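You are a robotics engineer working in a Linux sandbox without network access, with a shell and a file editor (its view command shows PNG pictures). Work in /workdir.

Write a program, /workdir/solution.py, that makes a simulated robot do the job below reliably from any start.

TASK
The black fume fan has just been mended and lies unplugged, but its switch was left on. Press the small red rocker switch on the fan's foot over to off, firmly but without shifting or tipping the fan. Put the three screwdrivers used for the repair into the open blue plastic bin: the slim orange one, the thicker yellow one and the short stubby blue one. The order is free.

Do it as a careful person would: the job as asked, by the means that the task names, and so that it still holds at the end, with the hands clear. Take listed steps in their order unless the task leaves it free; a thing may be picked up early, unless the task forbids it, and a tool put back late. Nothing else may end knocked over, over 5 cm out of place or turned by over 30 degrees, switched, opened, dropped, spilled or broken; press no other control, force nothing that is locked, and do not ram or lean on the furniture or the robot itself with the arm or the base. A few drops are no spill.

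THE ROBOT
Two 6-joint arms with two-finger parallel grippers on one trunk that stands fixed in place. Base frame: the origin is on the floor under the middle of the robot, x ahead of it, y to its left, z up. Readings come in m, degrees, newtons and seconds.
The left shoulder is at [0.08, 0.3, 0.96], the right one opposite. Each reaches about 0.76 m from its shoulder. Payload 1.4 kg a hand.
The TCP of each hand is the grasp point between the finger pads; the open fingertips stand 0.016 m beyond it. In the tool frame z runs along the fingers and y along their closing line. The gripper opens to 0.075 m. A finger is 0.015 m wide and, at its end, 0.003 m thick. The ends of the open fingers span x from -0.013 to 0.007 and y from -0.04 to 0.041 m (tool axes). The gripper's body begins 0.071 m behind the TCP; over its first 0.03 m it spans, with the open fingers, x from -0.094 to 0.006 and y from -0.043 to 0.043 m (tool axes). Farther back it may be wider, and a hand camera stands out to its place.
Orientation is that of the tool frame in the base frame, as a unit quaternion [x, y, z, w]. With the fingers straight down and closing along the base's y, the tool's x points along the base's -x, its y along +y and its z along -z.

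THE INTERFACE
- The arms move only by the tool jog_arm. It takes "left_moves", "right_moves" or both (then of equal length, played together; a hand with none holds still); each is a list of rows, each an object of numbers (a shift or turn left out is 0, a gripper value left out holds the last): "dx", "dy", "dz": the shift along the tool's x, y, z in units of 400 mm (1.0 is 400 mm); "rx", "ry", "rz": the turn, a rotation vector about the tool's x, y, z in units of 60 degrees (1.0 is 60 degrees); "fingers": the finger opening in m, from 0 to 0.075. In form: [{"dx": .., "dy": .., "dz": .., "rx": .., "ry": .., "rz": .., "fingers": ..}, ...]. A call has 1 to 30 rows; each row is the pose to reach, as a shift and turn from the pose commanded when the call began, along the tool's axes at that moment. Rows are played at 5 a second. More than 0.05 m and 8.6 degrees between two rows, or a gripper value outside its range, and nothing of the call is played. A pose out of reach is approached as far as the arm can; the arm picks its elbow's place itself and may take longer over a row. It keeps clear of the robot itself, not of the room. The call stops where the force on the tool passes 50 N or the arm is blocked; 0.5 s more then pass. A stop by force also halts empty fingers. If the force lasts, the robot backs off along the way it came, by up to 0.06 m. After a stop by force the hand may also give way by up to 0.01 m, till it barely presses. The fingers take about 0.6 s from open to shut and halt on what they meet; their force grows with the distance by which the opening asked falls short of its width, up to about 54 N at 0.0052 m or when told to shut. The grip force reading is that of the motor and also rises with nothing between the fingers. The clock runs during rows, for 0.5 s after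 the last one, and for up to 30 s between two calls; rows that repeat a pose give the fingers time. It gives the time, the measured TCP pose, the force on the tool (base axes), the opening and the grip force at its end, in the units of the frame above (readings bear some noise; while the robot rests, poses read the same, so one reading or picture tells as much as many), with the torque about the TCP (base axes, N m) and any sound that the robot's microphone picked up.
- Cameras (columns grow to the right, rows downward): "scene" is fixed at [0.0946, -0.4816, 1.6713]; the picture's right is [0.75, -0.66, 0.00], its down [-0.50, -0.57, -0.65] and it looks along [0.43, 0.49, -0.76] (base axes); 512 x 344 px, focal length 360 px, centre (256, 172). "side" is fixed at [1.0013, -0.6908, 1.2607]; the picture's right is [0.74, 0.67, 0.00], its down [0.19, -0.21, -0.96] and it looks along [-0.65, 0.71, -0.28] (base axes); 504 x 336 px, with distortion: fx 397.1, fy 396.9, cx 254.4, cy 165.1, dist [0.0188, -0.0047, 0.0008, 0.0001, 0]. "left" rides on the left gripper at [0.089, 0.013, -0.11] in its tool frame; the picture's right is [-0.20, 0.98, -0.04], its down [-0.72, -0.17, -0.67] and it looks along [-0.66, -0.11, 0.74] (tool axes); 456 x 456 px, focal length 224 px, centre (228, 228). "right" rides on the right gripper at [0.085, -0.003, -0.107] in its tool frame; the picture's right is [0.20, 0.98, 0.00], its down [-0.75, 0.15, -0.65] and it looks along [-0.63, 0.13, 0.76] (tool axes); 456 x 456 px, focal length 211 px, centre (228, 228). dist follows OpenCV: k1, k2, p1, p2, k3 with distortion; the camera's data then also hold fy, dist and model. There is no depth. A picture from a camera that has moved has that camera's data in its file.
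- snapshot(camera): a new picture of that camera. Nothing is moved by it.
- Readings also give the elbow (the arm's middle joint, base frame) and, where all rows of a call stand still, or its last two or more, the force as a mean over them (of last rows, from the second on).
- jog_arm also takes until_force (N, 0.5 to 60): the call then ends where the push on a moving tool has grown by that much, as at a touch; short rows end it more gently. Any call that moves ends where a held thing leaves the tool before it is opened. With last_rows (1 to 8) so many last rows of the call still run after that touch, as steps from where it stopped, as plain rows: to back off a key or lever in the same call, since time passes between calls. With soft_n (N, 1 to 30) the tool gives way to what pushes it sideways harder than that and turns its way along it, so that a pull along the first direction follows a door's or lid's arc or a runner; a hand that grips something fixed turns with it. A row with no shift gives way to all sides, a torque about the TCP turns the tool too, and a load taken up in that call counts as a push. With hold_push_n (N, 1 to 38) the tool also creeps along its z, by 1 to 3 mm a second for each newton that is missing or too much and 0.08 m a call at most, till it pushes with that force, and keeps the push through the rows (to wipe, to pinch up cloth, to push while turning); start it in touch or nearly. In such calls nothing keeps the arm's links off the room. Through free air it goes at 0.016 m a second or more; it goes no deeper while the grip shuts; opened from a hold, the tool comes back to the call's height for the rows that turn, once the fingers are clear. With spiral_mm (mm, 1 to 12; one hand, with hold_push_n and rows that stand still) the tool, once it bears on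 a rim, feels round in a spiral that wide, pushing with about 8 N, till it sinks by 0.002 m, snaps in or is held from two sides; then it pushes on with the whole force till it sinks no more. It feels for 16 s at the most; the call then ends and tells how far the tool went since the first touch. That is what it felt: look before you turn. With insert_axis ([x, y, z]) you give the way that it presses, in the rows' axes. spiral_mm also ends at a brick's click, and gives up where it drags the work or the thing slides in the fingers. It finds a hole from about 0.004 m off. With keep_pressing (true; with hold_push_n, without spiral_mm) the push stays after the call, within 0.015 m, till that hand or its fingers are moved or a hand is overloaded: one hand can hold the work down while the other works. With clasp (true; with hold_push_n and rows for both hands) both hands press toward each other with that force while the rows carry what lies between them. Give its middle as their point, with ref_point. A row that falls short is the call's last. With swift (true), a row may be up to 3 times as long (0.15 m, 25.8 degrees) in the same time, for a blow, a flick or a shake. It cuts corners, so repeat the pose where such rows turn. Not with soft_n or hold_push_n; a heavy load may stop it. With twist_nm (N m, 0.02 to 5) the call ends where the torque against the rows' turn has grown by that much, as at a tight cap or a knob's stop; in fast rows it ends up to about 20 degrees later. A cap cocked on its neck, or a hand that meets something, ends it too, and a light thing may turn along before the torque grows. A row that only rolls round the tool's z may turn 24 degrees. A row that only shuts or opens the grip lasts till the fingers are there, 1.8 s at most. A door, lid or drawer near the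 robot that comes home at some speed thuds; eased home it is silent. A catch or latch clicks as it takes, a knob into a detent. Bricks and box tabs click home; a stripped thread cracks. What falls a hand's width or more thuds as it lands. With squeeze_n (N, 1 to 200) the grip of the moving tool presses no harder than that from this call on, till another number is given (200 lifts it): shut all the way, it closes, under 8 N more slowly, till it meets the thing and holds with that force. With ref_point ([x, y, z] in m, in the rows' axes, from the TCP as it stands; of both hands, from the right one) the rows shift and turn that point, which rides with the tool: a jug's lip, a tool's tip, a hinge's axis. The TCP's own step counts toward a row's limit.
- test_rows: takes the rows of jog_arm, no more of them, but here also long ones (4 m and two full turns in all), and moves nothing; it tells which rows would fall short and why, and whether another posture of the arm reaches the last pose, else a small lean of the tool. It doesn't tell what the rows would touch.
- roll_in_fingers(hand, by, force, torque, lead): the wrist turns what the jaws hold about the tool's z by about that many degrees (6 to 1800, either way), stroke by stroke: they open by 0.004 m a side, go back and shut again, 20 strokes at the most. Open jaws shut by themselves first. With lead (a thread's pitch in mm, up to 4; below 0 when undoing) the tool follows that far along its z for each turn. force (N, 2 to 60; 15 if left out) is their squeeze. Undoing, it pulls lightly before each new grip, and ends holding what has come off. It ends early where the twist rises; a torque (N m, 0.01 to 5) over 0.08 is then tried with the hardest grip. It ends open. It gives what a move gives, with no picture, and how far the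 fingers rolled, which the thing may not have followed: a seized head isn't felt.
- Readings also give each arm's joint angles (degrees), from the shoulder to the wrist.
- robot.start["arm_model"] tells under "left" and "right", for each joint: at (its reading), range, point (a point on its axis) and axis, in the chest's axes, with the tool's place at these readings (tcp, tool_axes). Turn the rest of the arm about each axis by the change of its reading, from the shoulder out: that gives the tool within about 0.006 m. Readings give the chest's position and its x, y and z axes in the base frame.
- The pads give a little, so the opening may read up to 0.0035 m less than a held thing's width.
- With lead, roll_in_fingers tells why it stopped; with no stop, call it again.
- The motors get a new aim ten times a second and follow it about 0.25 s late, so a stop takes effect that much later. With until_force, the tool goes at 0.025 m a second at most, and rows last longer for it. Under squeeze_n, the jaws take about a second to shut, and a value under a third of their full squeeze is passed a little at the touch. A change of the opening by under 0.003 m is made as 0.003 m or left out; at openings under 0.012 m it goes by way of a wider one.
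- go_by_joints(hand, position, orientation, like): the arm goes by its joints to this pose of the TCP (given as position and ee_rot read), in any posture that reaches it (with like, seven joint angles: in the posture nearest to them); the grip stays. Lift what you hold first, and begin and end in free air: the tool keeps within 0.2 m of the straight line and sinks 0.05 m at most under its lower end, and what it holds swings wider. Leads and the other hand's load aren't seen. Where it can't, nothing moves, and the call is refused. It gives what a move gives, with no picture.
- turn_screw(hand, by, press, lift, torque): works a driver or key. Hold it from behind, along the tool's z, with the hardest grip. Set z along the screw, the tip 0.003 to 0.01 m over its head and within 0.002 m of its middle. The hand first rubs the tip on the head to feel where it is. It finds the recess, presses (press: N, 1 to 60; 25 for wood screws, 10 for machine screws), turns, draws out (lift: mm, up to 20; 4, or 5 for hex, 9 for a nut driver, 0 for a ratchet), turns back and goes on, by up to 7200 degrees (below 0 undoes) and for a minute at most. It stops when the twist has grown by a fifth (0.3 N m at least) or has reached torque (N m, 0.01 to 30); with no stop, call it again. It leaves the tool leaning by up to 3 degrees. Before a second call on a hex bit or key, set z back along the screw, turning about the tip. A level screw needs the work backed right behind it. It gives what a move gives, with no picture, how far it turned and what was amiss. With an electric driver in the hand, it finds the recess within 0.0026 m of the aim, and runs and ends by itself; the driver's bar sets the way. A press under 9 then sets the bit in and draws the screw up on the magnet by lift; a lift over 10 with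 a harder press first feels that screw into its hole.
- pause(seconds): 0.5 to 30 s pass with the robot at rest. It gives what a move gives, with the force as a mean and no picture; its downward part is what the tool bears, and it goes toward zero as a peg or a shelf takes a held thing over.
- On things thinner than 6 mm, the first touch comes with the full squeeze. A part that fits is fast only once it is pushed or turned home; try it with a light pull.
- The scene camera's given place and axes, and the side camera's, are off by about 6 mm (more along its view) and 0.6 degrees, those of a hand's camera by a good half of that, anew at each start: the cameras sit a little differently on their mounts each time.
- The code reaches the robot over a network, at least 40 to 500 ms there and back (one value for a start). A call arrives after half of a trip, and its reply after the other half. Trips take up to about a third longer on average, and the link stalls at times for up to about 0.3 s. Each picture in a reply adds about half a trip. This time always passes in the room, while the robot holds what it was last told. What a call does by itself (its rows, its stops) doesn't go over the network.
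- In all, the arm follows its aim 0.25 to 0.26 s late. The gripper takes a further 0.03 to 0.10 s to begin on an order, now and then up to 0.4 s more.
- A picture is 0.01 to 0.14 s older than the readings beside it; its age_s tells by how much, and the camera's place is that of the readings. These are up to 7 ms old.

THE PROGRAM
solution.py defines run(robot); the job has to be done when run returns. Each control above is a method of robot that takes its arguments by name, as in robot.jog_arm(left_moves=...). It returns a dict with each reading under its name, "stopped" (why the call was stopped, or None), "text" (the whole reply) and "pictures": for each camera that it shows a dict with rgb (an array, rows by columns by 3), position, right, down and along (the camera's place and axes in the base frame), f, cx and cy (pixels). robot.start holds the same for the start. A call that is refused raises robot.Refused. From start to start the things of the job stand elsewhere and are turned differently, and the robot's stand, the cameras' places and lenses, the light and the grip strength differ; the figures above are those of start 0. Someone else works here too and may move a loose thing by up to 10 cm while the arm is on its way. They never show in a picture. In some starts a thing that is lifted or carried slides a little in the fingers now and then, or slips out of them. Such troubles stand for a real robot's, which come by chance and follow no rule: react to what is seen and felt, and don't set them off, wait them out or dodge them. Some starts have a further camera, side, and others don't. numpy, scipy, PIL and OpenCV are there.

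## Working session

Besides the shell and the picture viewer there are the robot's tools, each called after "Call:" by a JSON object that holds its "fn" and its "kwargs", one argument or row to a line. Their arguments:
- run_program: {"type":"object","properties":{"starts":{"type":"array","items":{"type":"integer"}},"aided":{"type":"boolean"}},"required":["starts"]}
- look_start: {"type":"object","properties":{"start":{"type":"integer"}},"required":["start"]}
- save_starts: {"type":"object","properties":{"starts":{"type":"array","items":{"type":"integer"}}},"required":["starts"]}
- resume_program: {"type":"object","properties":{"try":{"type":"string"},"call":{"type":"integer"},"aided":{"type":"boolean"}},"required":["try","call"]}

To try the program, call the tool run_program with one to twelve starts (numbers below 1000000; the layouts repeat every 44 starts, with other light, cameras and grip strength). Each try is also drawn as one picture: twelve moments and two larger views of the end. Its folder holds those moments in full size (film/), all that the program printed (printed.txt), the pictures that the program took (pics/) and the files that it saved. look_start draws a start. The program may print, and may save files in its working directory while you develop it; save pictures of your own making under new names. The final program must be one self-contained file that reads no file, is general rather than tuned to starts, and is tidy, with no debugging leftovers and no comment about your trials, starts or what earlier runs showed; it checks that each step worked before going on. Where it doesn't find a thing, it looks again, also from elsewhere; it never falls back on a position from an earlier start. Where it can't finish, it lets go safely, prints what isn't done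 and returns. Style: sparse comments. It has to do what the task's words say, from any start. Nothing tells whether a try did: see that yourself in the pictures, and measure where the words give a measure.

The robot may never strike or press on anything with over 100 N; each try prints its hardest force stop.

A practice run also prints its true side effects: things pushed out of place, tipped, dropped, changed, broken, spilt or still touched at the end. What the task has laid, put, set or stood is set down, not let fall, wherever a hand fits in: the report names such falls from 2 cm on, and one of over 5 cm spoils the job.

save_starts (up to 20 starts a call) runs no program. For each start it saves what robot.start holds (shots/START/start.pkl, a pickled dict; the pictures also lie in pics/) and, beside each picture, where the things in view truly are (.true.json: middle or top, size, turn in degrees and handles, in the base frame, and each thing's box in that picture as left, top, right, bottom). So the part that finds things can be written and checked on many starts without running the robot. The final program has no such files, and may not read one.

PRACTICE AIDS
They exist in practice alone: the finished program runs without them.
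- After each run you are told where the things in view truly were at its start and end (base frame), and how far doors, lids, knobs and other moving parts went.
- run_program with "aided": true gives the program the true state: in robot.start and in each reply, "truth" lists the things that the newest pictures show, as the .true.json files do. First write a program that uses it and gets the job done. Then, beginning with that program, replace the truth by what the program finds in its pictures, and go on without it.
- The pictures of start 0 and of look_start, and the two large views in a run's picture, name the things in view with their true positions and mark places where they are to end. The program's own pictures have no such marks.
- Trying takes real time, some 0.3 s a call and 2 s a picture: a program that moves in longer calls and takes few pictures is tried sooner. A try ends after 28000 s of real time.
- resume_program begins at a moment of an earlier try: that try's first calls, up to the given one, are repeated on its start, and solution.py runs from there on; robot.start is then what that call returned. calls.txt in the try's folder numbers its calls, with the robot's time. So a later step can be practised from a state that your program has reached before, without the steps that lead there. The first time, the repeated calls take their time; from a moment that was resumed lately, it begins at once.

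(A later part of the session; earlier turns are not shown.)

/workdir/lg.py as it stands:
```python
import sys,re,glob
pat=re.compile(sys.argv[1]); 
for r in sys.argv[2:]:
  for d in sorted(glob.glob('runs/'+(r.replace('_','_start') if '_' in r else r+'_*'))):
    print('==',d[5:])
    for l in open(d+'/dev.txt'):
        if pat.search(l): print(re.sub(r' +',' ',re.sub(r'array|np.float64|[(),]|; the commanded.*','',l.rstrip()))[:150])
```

Call:
{"fn": "run_program", "kwargs": {
  "starts": [15,17,18,19,20,22,23,24,25,26,28,29],
  "aided": true
}}

```text
start 15: the program ran to its end; ended at 533 s after 244 calls; force stops 0; side effects: none; picture: runs/023_start15/film.png
truly, at the start (base frame, m): fume fan switch middle [0.606, 0.165, 0.844], turned to 12.0 degrees (shut -12.0, open 12.0); fume fan middle [0.636, 0.217, 0.893], turned -84.0 degrees; flat screwdriver middle [0.639, 0.032, 0.824], turned 22.0 degrees; knob bin middle [0.494, -0.272, 0.873], turned 160.0 degrees; stubby screwdriver middle [0.505, 0.077, 0.832], turned 110.0 degrees; cross-head screwdriver middle [0.642, -0.101, 0.831], turned -3.0 degrees; skirted knob middle [0.456, -0.276, 0.828], turned 176.0 degrees; dome knob middle [0.474, -0.231, 0.829], turned 35.0 degrees; barrel knob middle [0.49, -0.19, 0.827], turned -106.0 degrees; fan rotor middle [0.636, 0.217, 0.9], turned to 0.0 degrees (shut 0.0, open 360.0); fume fan plug middle [0.655, 0.329, 0.838], turned -93.0 degrees; fume fan cord middle [0.689, 0.26, 0.858]; roll of copper tape middle [0.76, 0.154, 0.84], turned -76.0 degrees
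truly, at the end (base frame, m): fume fan switch middle [0.607, 0.165, 0.844], turned to -12.0 degrees (shut -12.0, open 12.0); fume fan middle [0.636, 0.217, 0.893], turned -84.0 degrees; flat screwdriver middle [0.47, -0.26, 0.828], turned 61.0 degrees; knob bin middle [0.494, -0.272, 0.873], turned 160.0 degrees; stubby screwdriver middle [0.495, -0.317, 0.836], turned 67.0 degrees; cross-head screwdriver middle [0.547, -0.279, 0.835], turned 64.0 degrees; skirted knob middle [0.442, -0.268, 0.828], turned 179.0 degrees; dome knob middle [0.474, -0.231, 0.829], turned 35.0 degrees; barrel knob middle [0.49, -0.19, 0.827], turned -106.0 degrees; skirted knob middle [0.515, -0.206, 0.828], turned -149.0 degrees; dome knob middle [0.551, -0.224, 0.829], turned 159.0 degrees; fan rotor middle [0.636, 0.217, 0.9], turned to -0.0 degrees (shut 0.0, open 360.0)
truly, parts that move: fume fan switch turns from -12 (shut) to 12 (open) degrees: 12 at the start, -12 to 12 on the way, -12 at the end; fan rotor turns from 0 (shut) to 360 (open) degrees: 0 at the start, 0 to 0 on the way, -0 at the end; range dial turns from 0 (shut) to 240 (open) degrees: 0 at the start, 0 to 0 on the way, 0 at the end; zero knob turns from -120 (shut) to 120 (open) degrees: -0 at the start, -0 to -0 on the way, -0 at the end

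start 17: the program ran to its end; ended at 434 s after 194 calls; force stops 0; side effects: none; picture: runs/023_start17/film.png
truly, at the start (base frame, m): fume fan switch middle [0.493, 0.116, 0.797], turned to 12.0 degrees (shut -12.0, open 12.0); fume fan middle [0.517, 0.168, 0.847], turned -76.0 degrees; flat screwdriver middle [0.49, -0.099, 0.776], turned -63.0 degrees; knob bin middle [0.567, -0.329, 0.823], turned -13.0 degrees; stubby screwdriver middle [0.507, 0.033, 0.784], turned 139.0 degrees; cross-head screwdriver middle [0.627, -0.13, 0.783], turned 1.0 degrees; skirted knob middle [0.529, -0.345, 0.779], turned 128.0 degrees; barrel knob middle [0.538, -0.312, 0.779], turned -91.0 degrees; dome knob middle [0.518, -0.38, 0.781], turned -13.0 degrees; fan rotor middle [0.517, 0.168, 0.854], turned to -0.2 degrees (shut 0.0, open 360.0); fume fan cord middle [0.568, 0.27, 0.804]; fume fan plug middle [0.609, 0.293, 0.789], turned -87.0 degrees; dome knob middle [0.591, -0.365, 0.781], turned -138.0 degrees; roll of copper tape middle [0.653, 0.128, 0.792], turned -35.0 degrees; red test lead middle [0.741, -0.229, 0.809]; black test lead middle [0.735, -0.172, 0.797]
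truly, at the end (base frame, m): fume fan switch middle [0.493, 0.116, 0.797], turned to -12.0 degrees (shut -12.0, open 12.0); fume fan middle [0.517, 0.168, 0.847], turned -76.0 degrees; flat screwdriver middle [0.542, -0.334, 0.798], turned 80.0 degrees; knob bin middle [0.565, -0.327, 0.823], turned -13.0 degrees; stubby screwdriver middle [0.58, -0.298, 0.787], turned -107.0 degrees; cross-head screwdriver middle [0.546, -0.327, 0.786], turned -88.0 degrees; dome knob middle [0.504, -0.374, 0.781], turned -9.0 degrees; fan rotor middle [0.517, 0.168, 0.854], turned to -0.2 degrees (shut 0.0, open 360.0); barrel knob middle [0.514, -0.327, 0.779], turned -92.0 degrees; fume fan cord middle [0.568, 0.27, 0.804]; dome knob middle [0.59, -0.364, 0.781], turned -138.0 degrees
truly, parts that move: fume fan switch turns from -12 (shut) to 12 (open) degrees: 12 at the start, -12 to 12 on the way, -12 at the end; fan rotor turns from 0 (shut) to 360 (open) degrees: -0.2 at the start, -0.2 to -0.2 on the way, -0.2 at the end; range dial turns from 0 (shut) to 240 (open) degrees: 0 at the start, 0 to 0 on the way, 0 at the end; zero knob turns from -120 (shut) to 120 (open) degrees: 0 at the start, 0 to 0 on the way, 0 at the end

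start 18: the program ran to its end; ended at 540 s after 223 calls; force stops 0; side effects: none; picture: runs/023_start18/film.png
truly, at the start (base frame, m): fume fan middle [0.562, 0.202, 0.825], turned -94.0 degrees; flat screwdriver middle [0.705, 0.051, 0.761], turned -9.0 degrees; knob bin middle [0.503, -0.375, 0.808], turned 77.0 degrees; stubby screwdriver middle [0.558, 0.081, 0.77], turned 163.0 degrees; cross-head screwdriver middle [0.615, -0.123, 0.764], turned -3.0 degrees; skirted knob middle [0.494, -0.337, 0.764], turned 93.0 degrees; dome knob middle [0.485, -0.373, 0.766], turned 46.0 degrees; barrel knob middle [0.486, -0.405, 0.763], turned -1.0 degrees; dome knob middle [0.541, -0.35, 0.766], turned -48.0 degrees; barrel knob middle [0.526, -0.379, 0.763], turned -95.0 degrees; fan rotor middle [0.562, 0.202, 0.832], turned to -0.0 degrees (shut 0.0, open 360.0); skirted knob middle [0.521, -0.415, 0.764], turned -142.0 degrees; skirted knob middle [0.573, -0.387, 0.764], turned 124.0 degrees; barrel knob middle [0.584, -0.36, 0.763], turned 171.0 degrees; dome knob middle [0.558, -0.426, 0.766], turned 77.0 degrees; fume fan plug middle [0.627, 0.305, 0.775], turned -93.0 degrees
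truly, at the end (base frame, m): fume fan switch middle [0.527, 0.155, 0.779], turned to -12.0 degrees (shut -12.0, open 12.0); fume fan middle [0.562, 0.202, 0.825], turned -94.0 degrees; flat screwdriver middle [0.501, -0.395, 0.777], turned 174.0 degrees; knob bin middle [0.503, -0.376, 0.808], turned 77.0 degrees; stubby screwdriver middle [0.464, -0.343, 0.773], turned -19.0 degrees; cross-head screwdriver middle [0.491, -0.385, 0.77], turned 0.0 degrees; dome knob middle [0.485, -0.368, 0.766], turned 45.0 degrees; barrel knob middle [0.489, -0.409, 0.763], turned -2.0 degrees; skirted knob middle [0.494, -0.337, 0.764], turned 93.0 degrees; fan rotor middle [0.562, 0.202, 0.832], turned to -0.0 degrees (shut 0.0, open 360.0); barrel knob middle [0.526, -0.378, 0.763], turned -95.0 degrees; skirted knob middle [0.521, -0.415, 0.764], turned -142.0 degrees; dome knob middle [0.541, -0.35, 0.766], turned -48.0 degrees; dome knob middle [0.558, -0.426, 0.766], turned 77.0 degrees
truly, parts that move: fan rotor turns from 0 (shut) to 360 (open) degrees: -0 at the start, -0 to -0 on the way, -0 at the end; fume fan switch turns from -12 (shut) to 12 (open) degrees: 12 at the start, -12 to 12 on the way, -12 at the end

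start 19: the program ran to its end; ended at 497 s after 239 calls; force stops 0; side effects: none; picture: runs/023_start19/film.png
truly, at the start (base frame, m): fume fan switch middle [0.571, 0.101, 0.798], turned to 12.0 degrees (shut -12.0, open 12.0); fume fan middle [0.606, 0.15, 0.845], turned -93.0 degrees; flat screwdriver middle [0.648, -0.004, 0.78], turned -16.0 degrees; knob bin middle [0.499, -0.363, 0.829], turned 78.0 degrees; stubby screwdriver middle [0.482, 0.082, 0.788], turned 128.0 degrees; cross-head screwdriver middle [0.62, -0.154, 0.783], turned -3.0 degrees; dome knob middle [0.481, -0.361, 0.786], turned 47.0 degrees; skirted knob middle [0.49, -0.325, 0.783], turned 94.0 degrees; barrel knob middle [0.482, -0.394, 0.783], turned 0.0 degrees; fume fan plug middle [0.624, 0.25, 0.795], turned -94.0 degrees; barrel knob middle [0.52, -0.367, 0.783], turned -94.0 degrees; dome knob middle [0.535, -0.336, 0.786], turned -47.0 degrees; skirted knob middle [0.516, -0.402, 0.783], turned -141.0 degrees; fan rotor middle [0.606, 0.15, 0.851], turned to 0.0 degrees (shut 0.0, open 360.0); fume fan cord middle [0.643, 0.214, 0.83]; dome knob middle [0.551, -0.413, 0.786], turned 78.0 degrees
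truly, at the end (base frame, m): fume fan switch middle [0.571, 0.101, 0.798], turned to -12.0 degrees (shut -12.0, open 12.0); fume fan middle [0.606, 0.15, 0.845], turned -93.0 degrees; flat screwdriver middle [0.504, -0.357, 0.796], turned 165.0 degrees; knob bin middle [0.499, -0.363, 0.829], turned 78.0 degrees; stubby screwdriver middle [0.46, -0.376, 0.791], turned -13.0 degrees; cross-head screwdriver middle [0.51, -0.341, 0.791], turned -13.0 degrees; dome knob middle [0.481, -0.368, 0.786], turned 47.0 degrees; barrel knob middle [0.481, -0.398, 0.783], turned -1.0 degrees; skirted knob middle [0.494, -0.313, 0.783], turned 97.0 degrees; barrel knob middle [0.521, -0.367, 0.783], turned -94.0 degrees; skirted knob middle [0.516, -0.402, 0.783], turned -141.0 degrees; dome knob middle [0.535, -0.334, 0.786], turned -47.0 degrees; dome knob middle [0.551, -0.413, 0.786], turned 78.0 degrees; barrel knob middle [0.576, -0.346, 0.783], turned 172.0 degrees
truly, parts that move: fume fan switch turns from -12 (shut) to 12 (open) degrees: 12 at the start, -12 to 12 on the way, -12 at the end; fan rotor turns from 0 (shut) to 360 (open) degrees: 0 at the start, 0 to 0 on the way, 0 at the end

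start 20: the program ran to its end; ended at 587 s after 255 calls; force stops 0; side effects: none; picture: runs/023_start20/film.png
truly, at the start (base frame, m): fume fan switch middle [0.584, 0.171, 0.889], turned to 12.0 degrees (shut -12.0, open 12.0); fume fan middle [0.618, 0.217, 0.938], turned -89.0 degrees; flat screwdriver middle [0.546, 0.01, 0.87], turned 1.0 degrees; knob bin middle [0.504, -0.304, 0.923], turned 166.0 degrees; stubby screwdriver middle [0.521, 0.113, 0.88], turned 71.0 degrees; cross-head screwdriver middle [0.648, -0.084, 0.877], turned 0.0 degrees; barrel knob middle [0.532, -0.321, 0.874], turned 88.0 degrees; skirted knob middle [0.543, -0.286, 0.875], turned -53.0 degrees; fan rotor middle [0.618, 0.217, 0.944], turned to 0.0 degrees (shut 0.0, open 360.0); dome knob middle [0.555, -0.248, 0.877], turned 166.0 degrees; fume fan plug middle [0.642, 0.359, 0.882], turned -106.0 degrees; fume fan cord middle [0.671, 0.292, 0.923]; roll of copper tape middle [0.78, 0.162, 0.888], turned -118.0 degrees; spare pickup middle [0.823, 0.284, 0.872], turned -57.0 degrees
truly, at the end (base frame, m): fume fan switch middle [0.584, 0.171, 0.889], turned to -12.0 degrees (shut -12.0, open 12.0); fume fan middle [0.618, 0.217, 0.938], turned -89.0 degrees; flat screwdriver middle [0.527, -0.298, 0.889], turned -97.0 degrees; knob bin middle [0.504, -0.304, 0.923], turned 166.0 degrees; stubby screwdriver middle [0.516, -0.343, 0.884], turned 73.0 degrees; cross-head screwdriver middle [0.494, -0.308, 0.881], turned 74.0 degrees; dome knob middle [0.51, -0.324, 0.877], turned 135.0 degrees; barrel knob middle [0.537, -0.322, 0.874], turned 88.0 degrees; dome knob middle [0.557, -0.248, 0.877], turned 165.0 degrees; fan rotor middle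 [0.618, 0.217, 0.944], turned to 0.0 degrees (shut 0.0, open 360.0); fume fan plug middle [0.642, 0.359, 0.882], turned -106.0 degrees; fume fan cord middle [0.671, 0.292, 0.923]
truly, parts that move: fume fan switch turns from -12 (shut) to 12 (open) degrees: 12 at the start, -12 to 12 on the way, -12 at the end; fan rotor turns from 0 (shut) to 360 (open) degrees: 0 at the start, 0 to 0 on the way, 0 at the end; range dial turns from 0 (shut) to 240 (open) degrees: 0 at the start, 0 to 0 on the way, 0 at the end; zero knob turns from -120 (shut) to 120 (open) degrees: -0 at the start, -0 to -0 on the way, -0 at the end

start 22: the program ran to its end; ended at 378 s after 191 calls; force stops 0; side effects: none; picture: runs/023_start22/film.png
truly, at the start (base frame, m): fume fan switch middle [0.51, 0.13, 0.767], turned to 12.0 degrees (shut -12.0, open 12.0); fume fan middle [0.547, 0.172, 0.813], turned -95.0 degrees; flat screwdriver middle [0.463, -0.004, 0.748], turned 110.0 degrees; knob bin middle [0.492, -0.356, 0.795], turned 55.0 degrees; stubby screwdriver middle [0.573, -0.048, 0.757], turned 32.0 degrees; cross-head screwdriver middle [0.619, -0.116, 0.754], turned -3.0 degrees; dome knob middle [0.477, -0.347, 0.754], turned 24.0 degrees; skirted knob middle [0.498, -0.319, 0.752], turned 71.0 degrees; barrel knob middle [0.466, -0.376, 0.751], turned -23.0 degrees; barrel knob middle [0.51, -0.368, 0.751], turned -117.0 degrees; skirted knob middle [0.493, -0.397, 0.752], turned -164.0 degrees; dome knob middle [0.534, -0.347, 0.754], turned -70.0 degrees; dome knob middle [0.522, -0.42, 0.754], turned 55.0 degrees; skirted knob middle [0.549, -0.391, 0.752], turned 102.0 degrees; barrel knob middle [0.568, -0.371, 0.751], turned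 149.0 degrees; fume fan cord middle [0.631, 0.259, 0.783]
truly, at the end (base frame, m): fume fan switch middle [0.51, 0.13, 0.767], turned to -12.0 degrees (shut -12.0, open 12.0); fume fan middle [0.547, 0.172, 0.813], turned -95.0 degrees; flat screwdriver middle [0.486, -0.361, 0.764], turned 141.0 degrees; knob bin middle [0.492, -0.356, 0.795], turned 55.0 degrees; stubby screwdriver middle [0.45, -0.355, 0.761], turned -38.0 degrees; cross-head screwdriver middle [0.503, -0.344, 0.757], turned -34.0 degrees; dome knob middle [0.472, -0.355, 0.754], turned 24.0 degrees; skirted knob middle [0.506, -0.315, 0.752], turned 81.0 degrees; dome knob middle [0.536, -0.345, 0.754], turned -69.0 degrees; fan rotor middle [0.547, 0.172, 0.819], turned to -0.0 degrees (shut 0.0, open 360.0); skirted knob middle [0.534, -0.404, 0.752], turned 109.0 degrees
truly, parts that move: fume fan switch turns from -12 (shut) to 12 (open) degrees: 12 at the start, -12 to 12 on the way, -12 at the end; fan rotor turns from 0 (shut) to 360 (open) degrees: -0.1 at the start, -0.1 to -0 on the way, -0 at the end; range dial turns from 0 (shut) to 240 (open) degrees: 0 at the start, 0 to 0 on the way, 0 at the end

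start 23: the program ran to its end; ended at 399 s after 185 calls; force stops 0; side effects: none; picture: runs/023_start23/film.png
truly, at the start (base frame, m): fume fan switch middle [0.594, 0.113, 0.776], turned to 12.0 degrees (shut -12.0, open 12.0); fume fan middle [0.62, 0.167, 0.823], turned -81.0 degrees; flat screwdriver middle [0.605, -0.013, 0.756], turned 94.0 degrees; knob bin middle [0.471, -0.346, 0.802], turned -156.0 degrees; stubby screwdriver middle [0.527, -0.042, 0.765], turned 128.0 degrees; cross-head screwdriver middle [0.662, -0.126, 0.762], turned -4.0 degrees; barrel knob middle [0.414, -0.295, 0.759], turned -62.0 degrees; dome knob middle [0.43, -0.332, 0.762], turned 79.0 degrees; skirted knob middle [0.442, -0.287, 0.759], turned -109.0 degrees; barrel knob middle [0.462, -0.327, 0.759], turned 32.0 degrees; dome knob middle [0.481, -0.276, 0.762], turned -156.0 degrees; skirted knob middle [0.446, -0.374, 0.759], turned -140.0 degrees; skirted knob middle [0.493, -0.31, 0.759], turned -15.0 degrees; dome knob middle [0.48, -0.361, 0.762], turned 173.0 degrees; barrel knob middle [0.504, -0.341, 0.759], turned 126.0 degrees; fan rotor middle [0.62, 0.167, 0.83], turned to 0.0 degrees (shut 0.0, open 360.0)
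truly, at the end (base frame, m): fume fan switch middle [0.595, 0.113, 0.776], turned to -12.0 degrees (shut -12.0, open 12.0); fume fan middle [0.62, 0.167, 0.823], turned -81.0 degrees; flat screwdriver middle [0.479, -0.318, 0.77], turned -53.0 degrees; knob bin middle [0.471, -0.346, 0.802], turned -156.0 degrees; stubby screwdriver middle [0.476, -0.394, 0.768], turned 108.0 degrees; cross-head screwdriver middle [0.49, -0.329, 0.762], turned 112.0 degrees; dome knob middle [0.43, -0.332, 0.762], turned 79.0 degrees; barrel knob middle [0.413, -0.295, 0.759], turned -62.0 degrees; skirted knob middle [0.446, -0.374, 0.759], turned -140.0 degrees; skirted knob middle [0.436, -0.292, 0.759], turned -114.0 degrees; barrel knob middle [0.462, -0.327, 0.759], turned 32.0 degrees; dome knob middle [0.477, -0.361, 0.762], turned 174.0 degrees; dome knob middle [0.481, -0.276, 0.762], turned -156.0 degrees; skirted knob middle [0.492, -0.31, 0.759], turned -15.0 degrees; barrel knob middle [0.521, -0.329, 0.759], turned 126.0 degrees
truly, parts that move: fume fan switch turns from -12 (shut) to 12 (open) degrees: 12 at the start, -12 to 12 on the way, -12 at the end; fan rotor turns from 0 (shut) to 360 (open) degrees: 0 at the start, 0 to 0 on the way, 0 at the end

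start 24: the program ran to its end; ended at 504 s after 236 calls; force stops 0; side effects: none; picture: runs/023_start24/film.png
truly, at the start (base frame, m): fume fan switch middle [0.514, 0.1, 0.801], turned to 12.0 degrees (shut -12.0, open 12.0); fume fan middle [0.565, 0.127, 0.849], turned -116.0 degrees; flat screwdriver middle [0.566, -0.1, 0.782], turned -170.0 degrees; knob bin middle [0.478, -0.353, 0.833], turned 46.0 degrees; stubby screwdriver middle [0.572, 0.007, 0.791], turned 179.0 degrees; cross-head screwdriver middle [0.622, -0.165, 0.789], turned -4.0 degrees; skirted knob middle [0.489, -0.317, 0.786], turned 62.0 degrees; barrel knob middle [0.495, -0.368, 0.785], turned -126.0 degrees; dome knob middle [0.522, -0.352, 0.788], turned -79.0 degrees; fan rotor middle [0.565, 0.127, 0.856], turned to -0.0 degrees (shut 0.0, open 360.0); fume fan plug middle [0.637, 0.233, 0.795], turned -105.0 degrees; fume fan cord middle [0.622, 0.172, 0.805]; barrel knob middle [0.552, -0.382, 0.785], turned 140.0 degrees; roll of copper tape middle [0.703, 0.057, 0.8], turned -134.0 degrees; bass neck middle [0.747, 0.558, 0.794], turned -94.0 degrees; black test lead middle [0.725, -0.215, 0.804]
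truly, at the end (base frame, m): fume fan switch middle [0.515, 0.1, 0.801], turned to -12.0 degrees (shut -12.0, open 12.0); fume fan middle [0.565, 0.127, 0.849], turned -116.0 degrees; flat screwdriver middle [0.464, -0.369, 0.799], turned 139.0 degrees; knob bin middle [0.478, -0.353, 0.833], turned 46.0 degrees; stubby screwdriver middle [0.442, -0.341, 0.794], turned -42.0 degrees; cross-head screwdriver middle [0.488, -0.336, 0.792], turned -50.0 degrees; barrel knob middle [0.495, -0.367, 0.785], turned -126.0 degrees; skirted knob middle [0.497, -0.314, 0.786], turned 61.0 degrees; dome knob middle [0.522, -0.351, 0.788], turned -79.0 degrees; barrel knob middle [0.553, -0.381, 0.785], turned 140.0 degrees; fan rotor middle [0.565, 0.127, 0.856], turned to -0.0 degrees (shut 0.0, open 360.0)
truly, parts that move: fume fan switch turns from -12 (shut) to 12 (open) degrees: 12 at the start, -12 to 12 on the way, -12 at the end; fan rotor turns from 0 (shut) to 360 (open) degrees: -0 at the start, -0 to -0 on the way, -0 at the end; range dial turns from 0 (shut) to 240 (open) degrees: 0 at the start, 0 to 0 on the way, 0 at the end; zero knob turns from -120 (shut) to 120 (open) degrees: 0 at the start, 0 to 0 on the way, 0 at the end

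start 25: the program ran to its end; ended at 448 s after 210 calls; force stops 0; side effects: none; picture: runs/023_start25/film.png
truly, at the start (base frame, m): fume fan switch middle [0.553, 0.088, 0.864], turned to 12.0 degrees (shut -12.0, open 12.0); fume fan middle [0.593, 0.131, 0.914], turned -95.0 degrees; flat screwdriver middle [0.63, -0.103, 0.844], turned 0.0 degrees; knob bin middle [0.449, -0.314, 0.895], turned -13.0 degrees; stubby screwdriver middle [0.532, -0.021, 0.852], turned 110.0 degrees; cross-head screwdriver middle [0.592, -0.169, 0.851], turned -5.0 degrees; dome knob middle [0.401, -0.366, 0.849], turned -13.0 degrees; skirted knob middle [0.438, -0.38, 0.847], turned 34.0 degrees; skirted knob middle [0.411, -0.331, 0.847], turned 128.0 degrees; barrel knob middle [0.464, -0.39, 0.846], turned 81.0 degrees; barrel knob middle [0.445, -0.336, 0.846], turned 175.0 degrees; dome knob middle [0.473, -0.35, 0.849], turned -138.0 degrees; fan rotor middle [0.593, 0.131, 0.921], turned to 0.0 degrees (shut 0.0, open 360.0); fume fan plug middle [0.608, 0.227, 0.857], turned -78.0 degrees; fume fan cord middle [0.626, 0.188, 0.883]
truly, at the end (base frame, m): fume fan switch middle [0.554, 0.088, 0.864], turned to -12.0 degrees (shut -12.0, open 12.0); fume fan middle [0.593, 0.131, 0.914], turned -95.0 degrees; flat screwdriver middle [0.433, -0.314, 0.862], turned 76.0 degrees; knob bin middle [0.449, -0.314, 0.895], turned -13.0 degrees; stubby screwdriver middle [0.44, -0.277, 0.856], turned -105.0 degrees; cross-head screwdriver middle [0.461, -0.322, 0.854], turned -114.0 degrees; skirted knob middle [0.411, -0.331, 0.847], turned 128.0 degrees; barrel knob middle [0.445, -0.336, 0.846], turned 175.0 degrees; dome knob middle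 [0.473, -0.35, 0.849], turned -138.0 degrees; barrel knob middle [0.475, -0.393, 0.846], turned 85.0 degrees; fume fan plug middle [0.608, 0.227, 0.857], turned -78.0 degrees; fan rotor middle [0.593, 0.131, 0.921], turned to 0.0 degrees (shut 0.0, open 360.0); fume fan cord middle [0.626, 0.188, 0.883]
truly, parts that move: fume fan switch turns from -12 (shut) to 12 (open) degrees: 12 at the start, -12 to 12 on the way, -12 at the end; fan rotor turns from 0 (shut) to 360 (open) degrees: 0 at the start, 0 to 0 on the way, 0 at the end; range dial turns from 0 (shut) to 240 (open) degrees: 0 at the start, 0 to 0 on the way, 0 at the end

start 26: the program ran to its end; ended at 374 s after 183 calls; force stops 0; side effects: none; picture: runs/023_start26/film.png
truly, at the start (base frame, m): fume fan switch middle [0.593, 0.065, 0.777], turned to 12.0 degrees (shut -12.0, open 12.0); fume fan middle [0.63, 0.11, 0.822], turned -95.0 degrees; flat screwdriver middle [0.66, -0.095, 0.76], turned -23.0 degrees; knob bin middle [0.452, -0.408, 0.806], turned -71.0 degrees; stubby screwdriver middle [0.504, 0.068, 0.768], turned 127.0 degrees; cross-head screwdriver middle [0.627, -0.19, 0.766], turned -5.0 degrees; skirted knob middle [0.419, -0.385, 0.762], turned 70.0 degrees; barrel knob middle [0.451, -0.376, 0.762], turned -149.0 degrees; dome knob middle [0.384, -0.394, 0.765], turned -71.0 degrees; dome knob middle [0.468, -0.401, 0.765], turned -102.0 degrees; barrel knob middle [0.432, -0.416, 0.762], turned 117.0 degrees; skirted knob middle [0.391, -0.433, 0.762], turned -24.0 degrees; dome knob middle [0.435, -0.447, 0.765], turned 164.0 degrees; skirted knob middle [0.478, -0.435, 0.762], turned -55.0 degrees; barrel knob middle [0.396, -0.46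, 0.762], turned 23.0 degrees; fume fan plug middle [0.66, 0.229, 0.773], turned -96.0 degrees
truly, at the end (base frame, m): fume fan switch middle [0.594, 0.065, 0.777], turned to -12.0 degrees (shut -12.0, open 12.0); fume fan middle [0.63, 0.11, 0.822], turned -95.0 degrees; flat screwdriver middle [0.46, -0.43, 0.781], turned 15.0 degrees; knob bin middle [0.452, -0.408, 0.806], turned -71.0 degrees; stubby screwdriver middle [0.492, -0.418, 0.765], turned -158.0 degrees; cross-head screwdriver middle [0.444, -0.395, 0.77], turned 20.0 degrees; dome knob middle [0.382, -0.389, 0.765], turned -72.0 degrees; skirted knob middle [0.392, -0.434, 0.762], turned -27.0 degrees; skirted knob middle [0.415, -0.369, 0.762], turned 72.0 degrees; barrel knob middle [0.398, -0.473, 0.762], turned 19.0 degrees; barrel knob middle [0.45, -0.374, 0.762], turned -149.0 degrees; barrel knob middle [0.439, -0.427, 0.762], turned 114.0 degrees; dome knob middle [0.435, -0.449, 0.765], turned 164.0 degrees; dome knob middle [0.468, -0.401, 0.765], turned -102.0 degrees; skirted knob middle [0.478, -0.435, 0.762], turned -55.0 degrees
truly, parts that move: fume fan switch turns from -12 (shut) to 12 (open) degrees: 12 at the start, -12 to 12 on the way, -12 at the end; fan rotor turns from 0 (shut) to 360 (open) degrees: -0 at the start, -0 to -0 on the way, -0 at the end

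start 28: the program did not end by itself; ended at 201 s after 89 calls; force stops 0; side effects: the hand isn't clear of stubby screwdriver; picture: runs/023_start28/film.png
truly, at the start (base frame, m): fume fan switch middle [0.543, 0.18, 0.88], turned to 12.0 degrees (shut -12.0, open 12.0); fume fan middle [0.555, 0.241, 0.932], turned -64.0 degrees; flat screwdriver middle [0.652, 0.092, 0.859], turned 4.0 degrees; knob bin middle [0.477, -0.238, 0.912], turned 129.0 degrees; stubby screwdriver middle [0.478, 0.027, 0.869], turned 61.0 degrees; cross-head screwdriver middle [0.624, -0.064, 0.866], turned 5.0 degrees; fan rotor middle [0.555, 0.241, 0.939], turned to 0.0 degrees (shut 0.0, open 360.0); fume fan cord middle [0.598, 0.31, 0.881]; fume fan plug middle [0.596, 0.373, 0.87], turned -94.0 degrees; barrel knob middle [0.494, -0.223, 0.862], turned -43.0 degrees; skirted knob middle [0.519, -0.248, 0.863], turned -90.0 degrees; dome knob middle [0.48, -0.193, 0.865], turned 4.0 degrees; dome knob middle [0.551, -0.225, 0.865], turned 129.0 degrees; skirted knob middle [0.53, -0.19, 0.863], turned 176.0 degrees; barrel knob middle [0.515, -0.165, 0.862], turned -137.0 degrees; roll of copper tape middle [0.705, 0.194, 0.876], turned -75.0 degrees
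truly, at the end (base frame, m): fume fan switch middle [0.544, 0.18, 0.88], turned to -12.0 degrees (shut -12.0, open 12.0); fume fan middle [0.555, 0.241, 0.932], turned -64.0 degrees; flat screwdriver middle [0.652, 0.092, 0.859], turned 4.0 degrees; knob bin middle [0.477, -0.238, 0.912], turned 129.0 degrees; stubby screwdriver middle [0.457, -0.083, 0.869], turned 24.0 degrees; cross-head screwdriver middle [0.624, -0.064, 0.866], turned 5.0 degrees; barrel knob middle [0.515, -0.165, 0.862], turned -137.0 degrees; dome knob middle [0.48, -0.193, 0.865], turned 4.0 degrees; skirted knob middle [0.53, -0.19, 0.863], turned 176.0 degrees; barrel knob middle [0.494, -0.223, 0.862], turned -43.0 degrees; dome knob middle [0.551, -0.225, 0.865], turned 129.0 degrees; skirted knob middle [0.519, -0.248, 0.863], turned -90.0 degrees; barrel knob middle [0.49, -0.27, 0.862], turned 51.0 degrees; black test lead middle [0.766, -0.09, 0.886]; red test lead middle [0.773, -0.151, 0.897]; fan rotor middle [0.555, 0.241, 0.939], turned to 0.0 degrees (shut 0.0, open 360.0)
truly, parts that move: fume fan switch turns from -12 (shut) to 12 (open) degrees: 12 at the start, -12 to 12 on the way, -12 at the end; fan rotor turns from 0 (shut) to 360 (open) degrees: 0 at the start, 0 to 0 on the way, 0 at the end

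start 29: the program ran to its end; ended at 655 s after 282 calls; force stops 0; side effects: none; picture: runs/023_start29/film.png
truly, at the start (base frame, m): fume fan switch middle [0.475, 0.286, 0.878], turned to 12.0 degrees (shut -12.0, open 12.0); fume fan middle [0.492, 0.345, 0.93], turned -69.0 degrees; flat screwdriver middle [0.595, 0.116, 0.858], turned -11.0 degrees; knob bin middle [0.537, -0.255, 0.91], turned 144.0 degrees; stubby screwdriver middle [0.435, 0.164, 0.869], turned -8.0 degrees; cross-head screwdriver middle [0.61, 0.037, 0.865], turned 2.0 degrees; skirted knob middle [0.502, -0.248, 0.862], turned 160.0 degrees; fume fan cord middle [0.503, 0.433, 0.876]; dome knob middle [0.529, -0.214, 0.864], turned 19.0 degrees; barrel knob middle [0.549, -0.237, 0.862], turned -28.0 degrees; barrel knob middle [0.554, -0.181, 0.862], turned -122.0 degrees; skirted knob middle [0.573, -0.2, 0.862], turned -169.0 degrees; fume fan plug middle [0.589, 0.449, 0.871], turned -90.0 degrees; roll of copper tape middle [0.636, 0.288, 0.878], turned -69.0 degrees
truly, at the end (base frame, m): fume fan middle [0.492, 0.345, 0.93], turned -69.0 degrees; flat screwdriver middle [0.524, -0.246, 0.875], turned -126.0 degrees; knob bin middle [0.537, -0.255, 0.91], turned 144.0 degrees; stubby screwdriver middle [0.532, -0.302, 0.872], turned 50.0 degrees; cross-head screwdriver middle [0.552, -0.261, 0.879], turned -126.0 degrees; fume fan cord middle [0.503, 0.433, 0.876]; skirted knob middle [0.502, -0.249, 0.862], turned 160.0 degrees; barrel knob middle [0.548, -0.237, 0.862], turned -27.0 degrees; fume fan plug middle [0.589, 0.449, 0.871], turned -90.0 degrees; barrel knob middle [0.553, -0.18, 0.862], turned -122.0 degrees; roll of copper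 tape middle [0.636, 0.288, 0.878], turned -69.0 degrees
truly, parts that move: fume fan switch turns from -12 (shut) to 12 (open) degrees: 12 at the start, -12 to 12 on the way, -12 at the end; fan rotor turns from 0 (shut) to 360 (open) degrees: 0 at the start, 0 to 0 on the way, 0 at the end; range dial turns from 0 (shut) to 240 (open) degrees: 0 at the start, 0 to 0 on the way, 0 at the end
```

```bash
cd /workdir && tail -20 runs/023_start28/printed.txt; tail -5 runs/023_start28/calls.txt | cut -c1-300; python lg.py '.' 023_28 | tail -32 | cut -c1-200; python lg.py 'FAIL|stopped|SLID|MOVED|reach' 023 | cut -c1-200
```

```text
85 195.8 s jog_arm
86 196.0 s snapshot
87 198.1 s jog_arm
88 200.4 s jog_arm
89 200.6 s snapshot
== 023_start28
== 023_start15
== 023_start17
[52] FAILED the stubby screwdriver is not where it was
== 023_start18
[55] FAILED the stubby screwdriver is not where it was
== 023_start19
[153] !! stopped stopped in row 8 left hand: the held thing left the tool
[153] FAILED the orange screwdriver slipped out of the fingers
== 023_start20
[89] !! stopped stopped in row 7 right hand: the held thing left the tool
[89] FAILED the stubby screwdriver slipped out of the fingers
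== 023_start22
== 023_start23
== 023_start24
== 023_start25
== 023_start26
[58] FAILED the stubby screwdriver is not where it was
== 023_start28Traceback (most recent call last):
  File "/workdir/lg.py", line 6, in <module>
    for l in open(d+'/dev.txt'):
             ~~~~^^^^^^^^^^^^^^
FileNotFoundError: [Errno 2] No such file or directory: 'runs/023_start28/dev.txt'
Traceback (most recent call last):
  File "/workdir/lg.py", line 6, in <module>
    for l in open(d+'/dev.txt'):
             ~~~~^^^^^^^^^^^^^^
FileNotFoundError: [Errno 2] No such file or directory: 'runs/023_start28/dev.txt'
```

```bash
cd /workdir && ls -la runs/023_start28/ ; cat runs/023_start28/printed.txt | head; ls -la --time-style=full-iso runs/023_start28/pics | tail -8; ls -la --time-style=full-iso runs/023_start29/pics | tail -3; free -g; nproc; dmesg 2>/dev/null | tail -5; cat dev_tail.py
```

```text
total 1788
drwxr-xr-x  4 agent agent    4096 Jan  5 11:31 .
drwxr-xr-x 83 agent agent    4096 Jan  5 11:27 ..
-rw-r--r--  1 agent agent    1658 Jan  1  1970 calls.txt
drwxr-xr-x  2 agent agent    4096 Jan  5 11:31 film
-rw-r--r--  1 agent agent 1722486 Jan  1  1970 film.png
drwxr-xr-x  2 agent agent    4096 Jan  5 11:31 pics
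-rw-r--r--  1 agent agent       0 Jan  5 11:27 printed.txt
-rw-r--r--  1 agent agent   84955 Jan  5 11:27 solution.py
-rw-r--r-- 1 agent agent    201 1970-01-01 00:00:00.000000000 +0000 090_left.json
-rw-r--r-- 1 agent agent 306482 1970-01-01 00:00:00.000000000 +0000 090_left.png
-rw-r--r-- 1 agent agent    198 1970-01-01 00:00:00.000000000 +0000 096_left.json
-rw-r--r-- 1 agent agent 299582 1970-01-01 00:00:00.000000000 +0000 096_left.png
-rw-r--r-- 1 agent agent    202 1970-01-01 00:00:00.000000000 +0000 107_left.json
-rw-r--r-- 1 agent agent 289410 1970-01-01 00:00:00.000000000 +0000 107_left.png
-rw-r--r-- 1 agent agent    201 1970-01-01 00:00:00.000000000 +0000 110_left.json
-rw-r--r-- 1 agent agent 297669 1970-01-01 00:00:00.000000000 +0000 110_left.png
-rw-r--r-- 1 agent agent 308878 1970-01-01 00:00:00.000000000 +0000 320_right.png
-rw-r--r-- 1 agent agent    198 1970-01-01 00:00:00.000000000 +0000 323_right.json
-rw-r--r-- 1 agent agent 292158 1970-01-01 00:00:00.000000000 +0000 323_right.png
               total        used        free      shared  buff/cache   available
Mem:               3           0           3           0           0           3
Swap:              0           0           0
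2


import pickle as _pk, sys as _sys, traceback as _tb
np.set_printoptions(precision=1, suppress=True, linewidth=200)
_TXT, _LOOKS, _S = [], [], {}
dg = lambda *a: tuple(int(round(float(np.degrees(x)))) for x in a)
def dev(*a): _TXT.append(f"[{_S.get('n',0)}] " + ' '.join(map(str, a)))
def _plain(o):
    if isinstance(o, (Bench, Box, Driver, Arm, Kinematics)): return ('@', type(o).__name__, _plain(vars(o)))
    if isinstance(o, View): return ('@', 'View', _plain({k: v for k, v in vars(o).items() if k not in ('log', 'tint', 'colours')}))
    if isinstance(o, Kind): return '@' + o.name
    if isinstance(o, dict): return {_plain(k): _plain(v) for k, v in o.items()}
    if isinstance(o, list): return [_plain(v) for v in o]
    return o
class _Api:
    def __init__(s, r): s.r = r; s.start = r.start; s.Refused = r.Refused
    def __getattr__(s, k):
        def f(**kw):
            _S['n'] = _S.get('n', 0) + 1
            o = _S['last'] = getattr(s.r, k)(**kw)
            for x in o:
                if (x in ('stopped', 'heard') and o[x]) or 'reach' in x: dev('    !!', x, o[x])
            return o
        return f
_look = Robot.look
def _look2(self, camera):
    v = _look(self, camera); v.name = camera
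    tag = '/'.join(f.name for f in _tb.extract_stack()[:-1] if f.name in vars(Job) and f.name != 'look')
    job = _S.get('job')
    _LOOKS.append(dict(tag=tag, n=_S['n'], view=v if 'survey' in tag else _plain(v), bench=_plain(job.bench), truth=_S['last'].get('truth')))
    return v
Robot.look = _look2
_init = Job.__init__
def _init2(self, api): _S['job'] = self; _init(self, api)
Job.__init__ = _init2
def tru():
    T = {t['name']: t for t in _S['last'].get('truth') or []}
    return T.get('fume fan switch', {}).get('now'), T.get('fume fan', {}).get('centre')
ONLY_SWITCH = False
if ONLY_SWITCH:
    Job.undone = lambda self: {} if self.fan_off or _S.get('n', 0) > 40 else {'sw': self.switch_off}
    Job.note_drivers = lambda self, views: []
_run = run
def run(robot):
    try: _run(_Api(robot))
    except Exception: dev(_tb.format_exc()); print(_tb.format_exc()[-600:])
    finally:
        open('dev.txt', 'w').write('\n'.join(_TXT) + '\n')
        _pk.dump(_plain(_LOOKS), open('looks.pkl', 'wb'))
```

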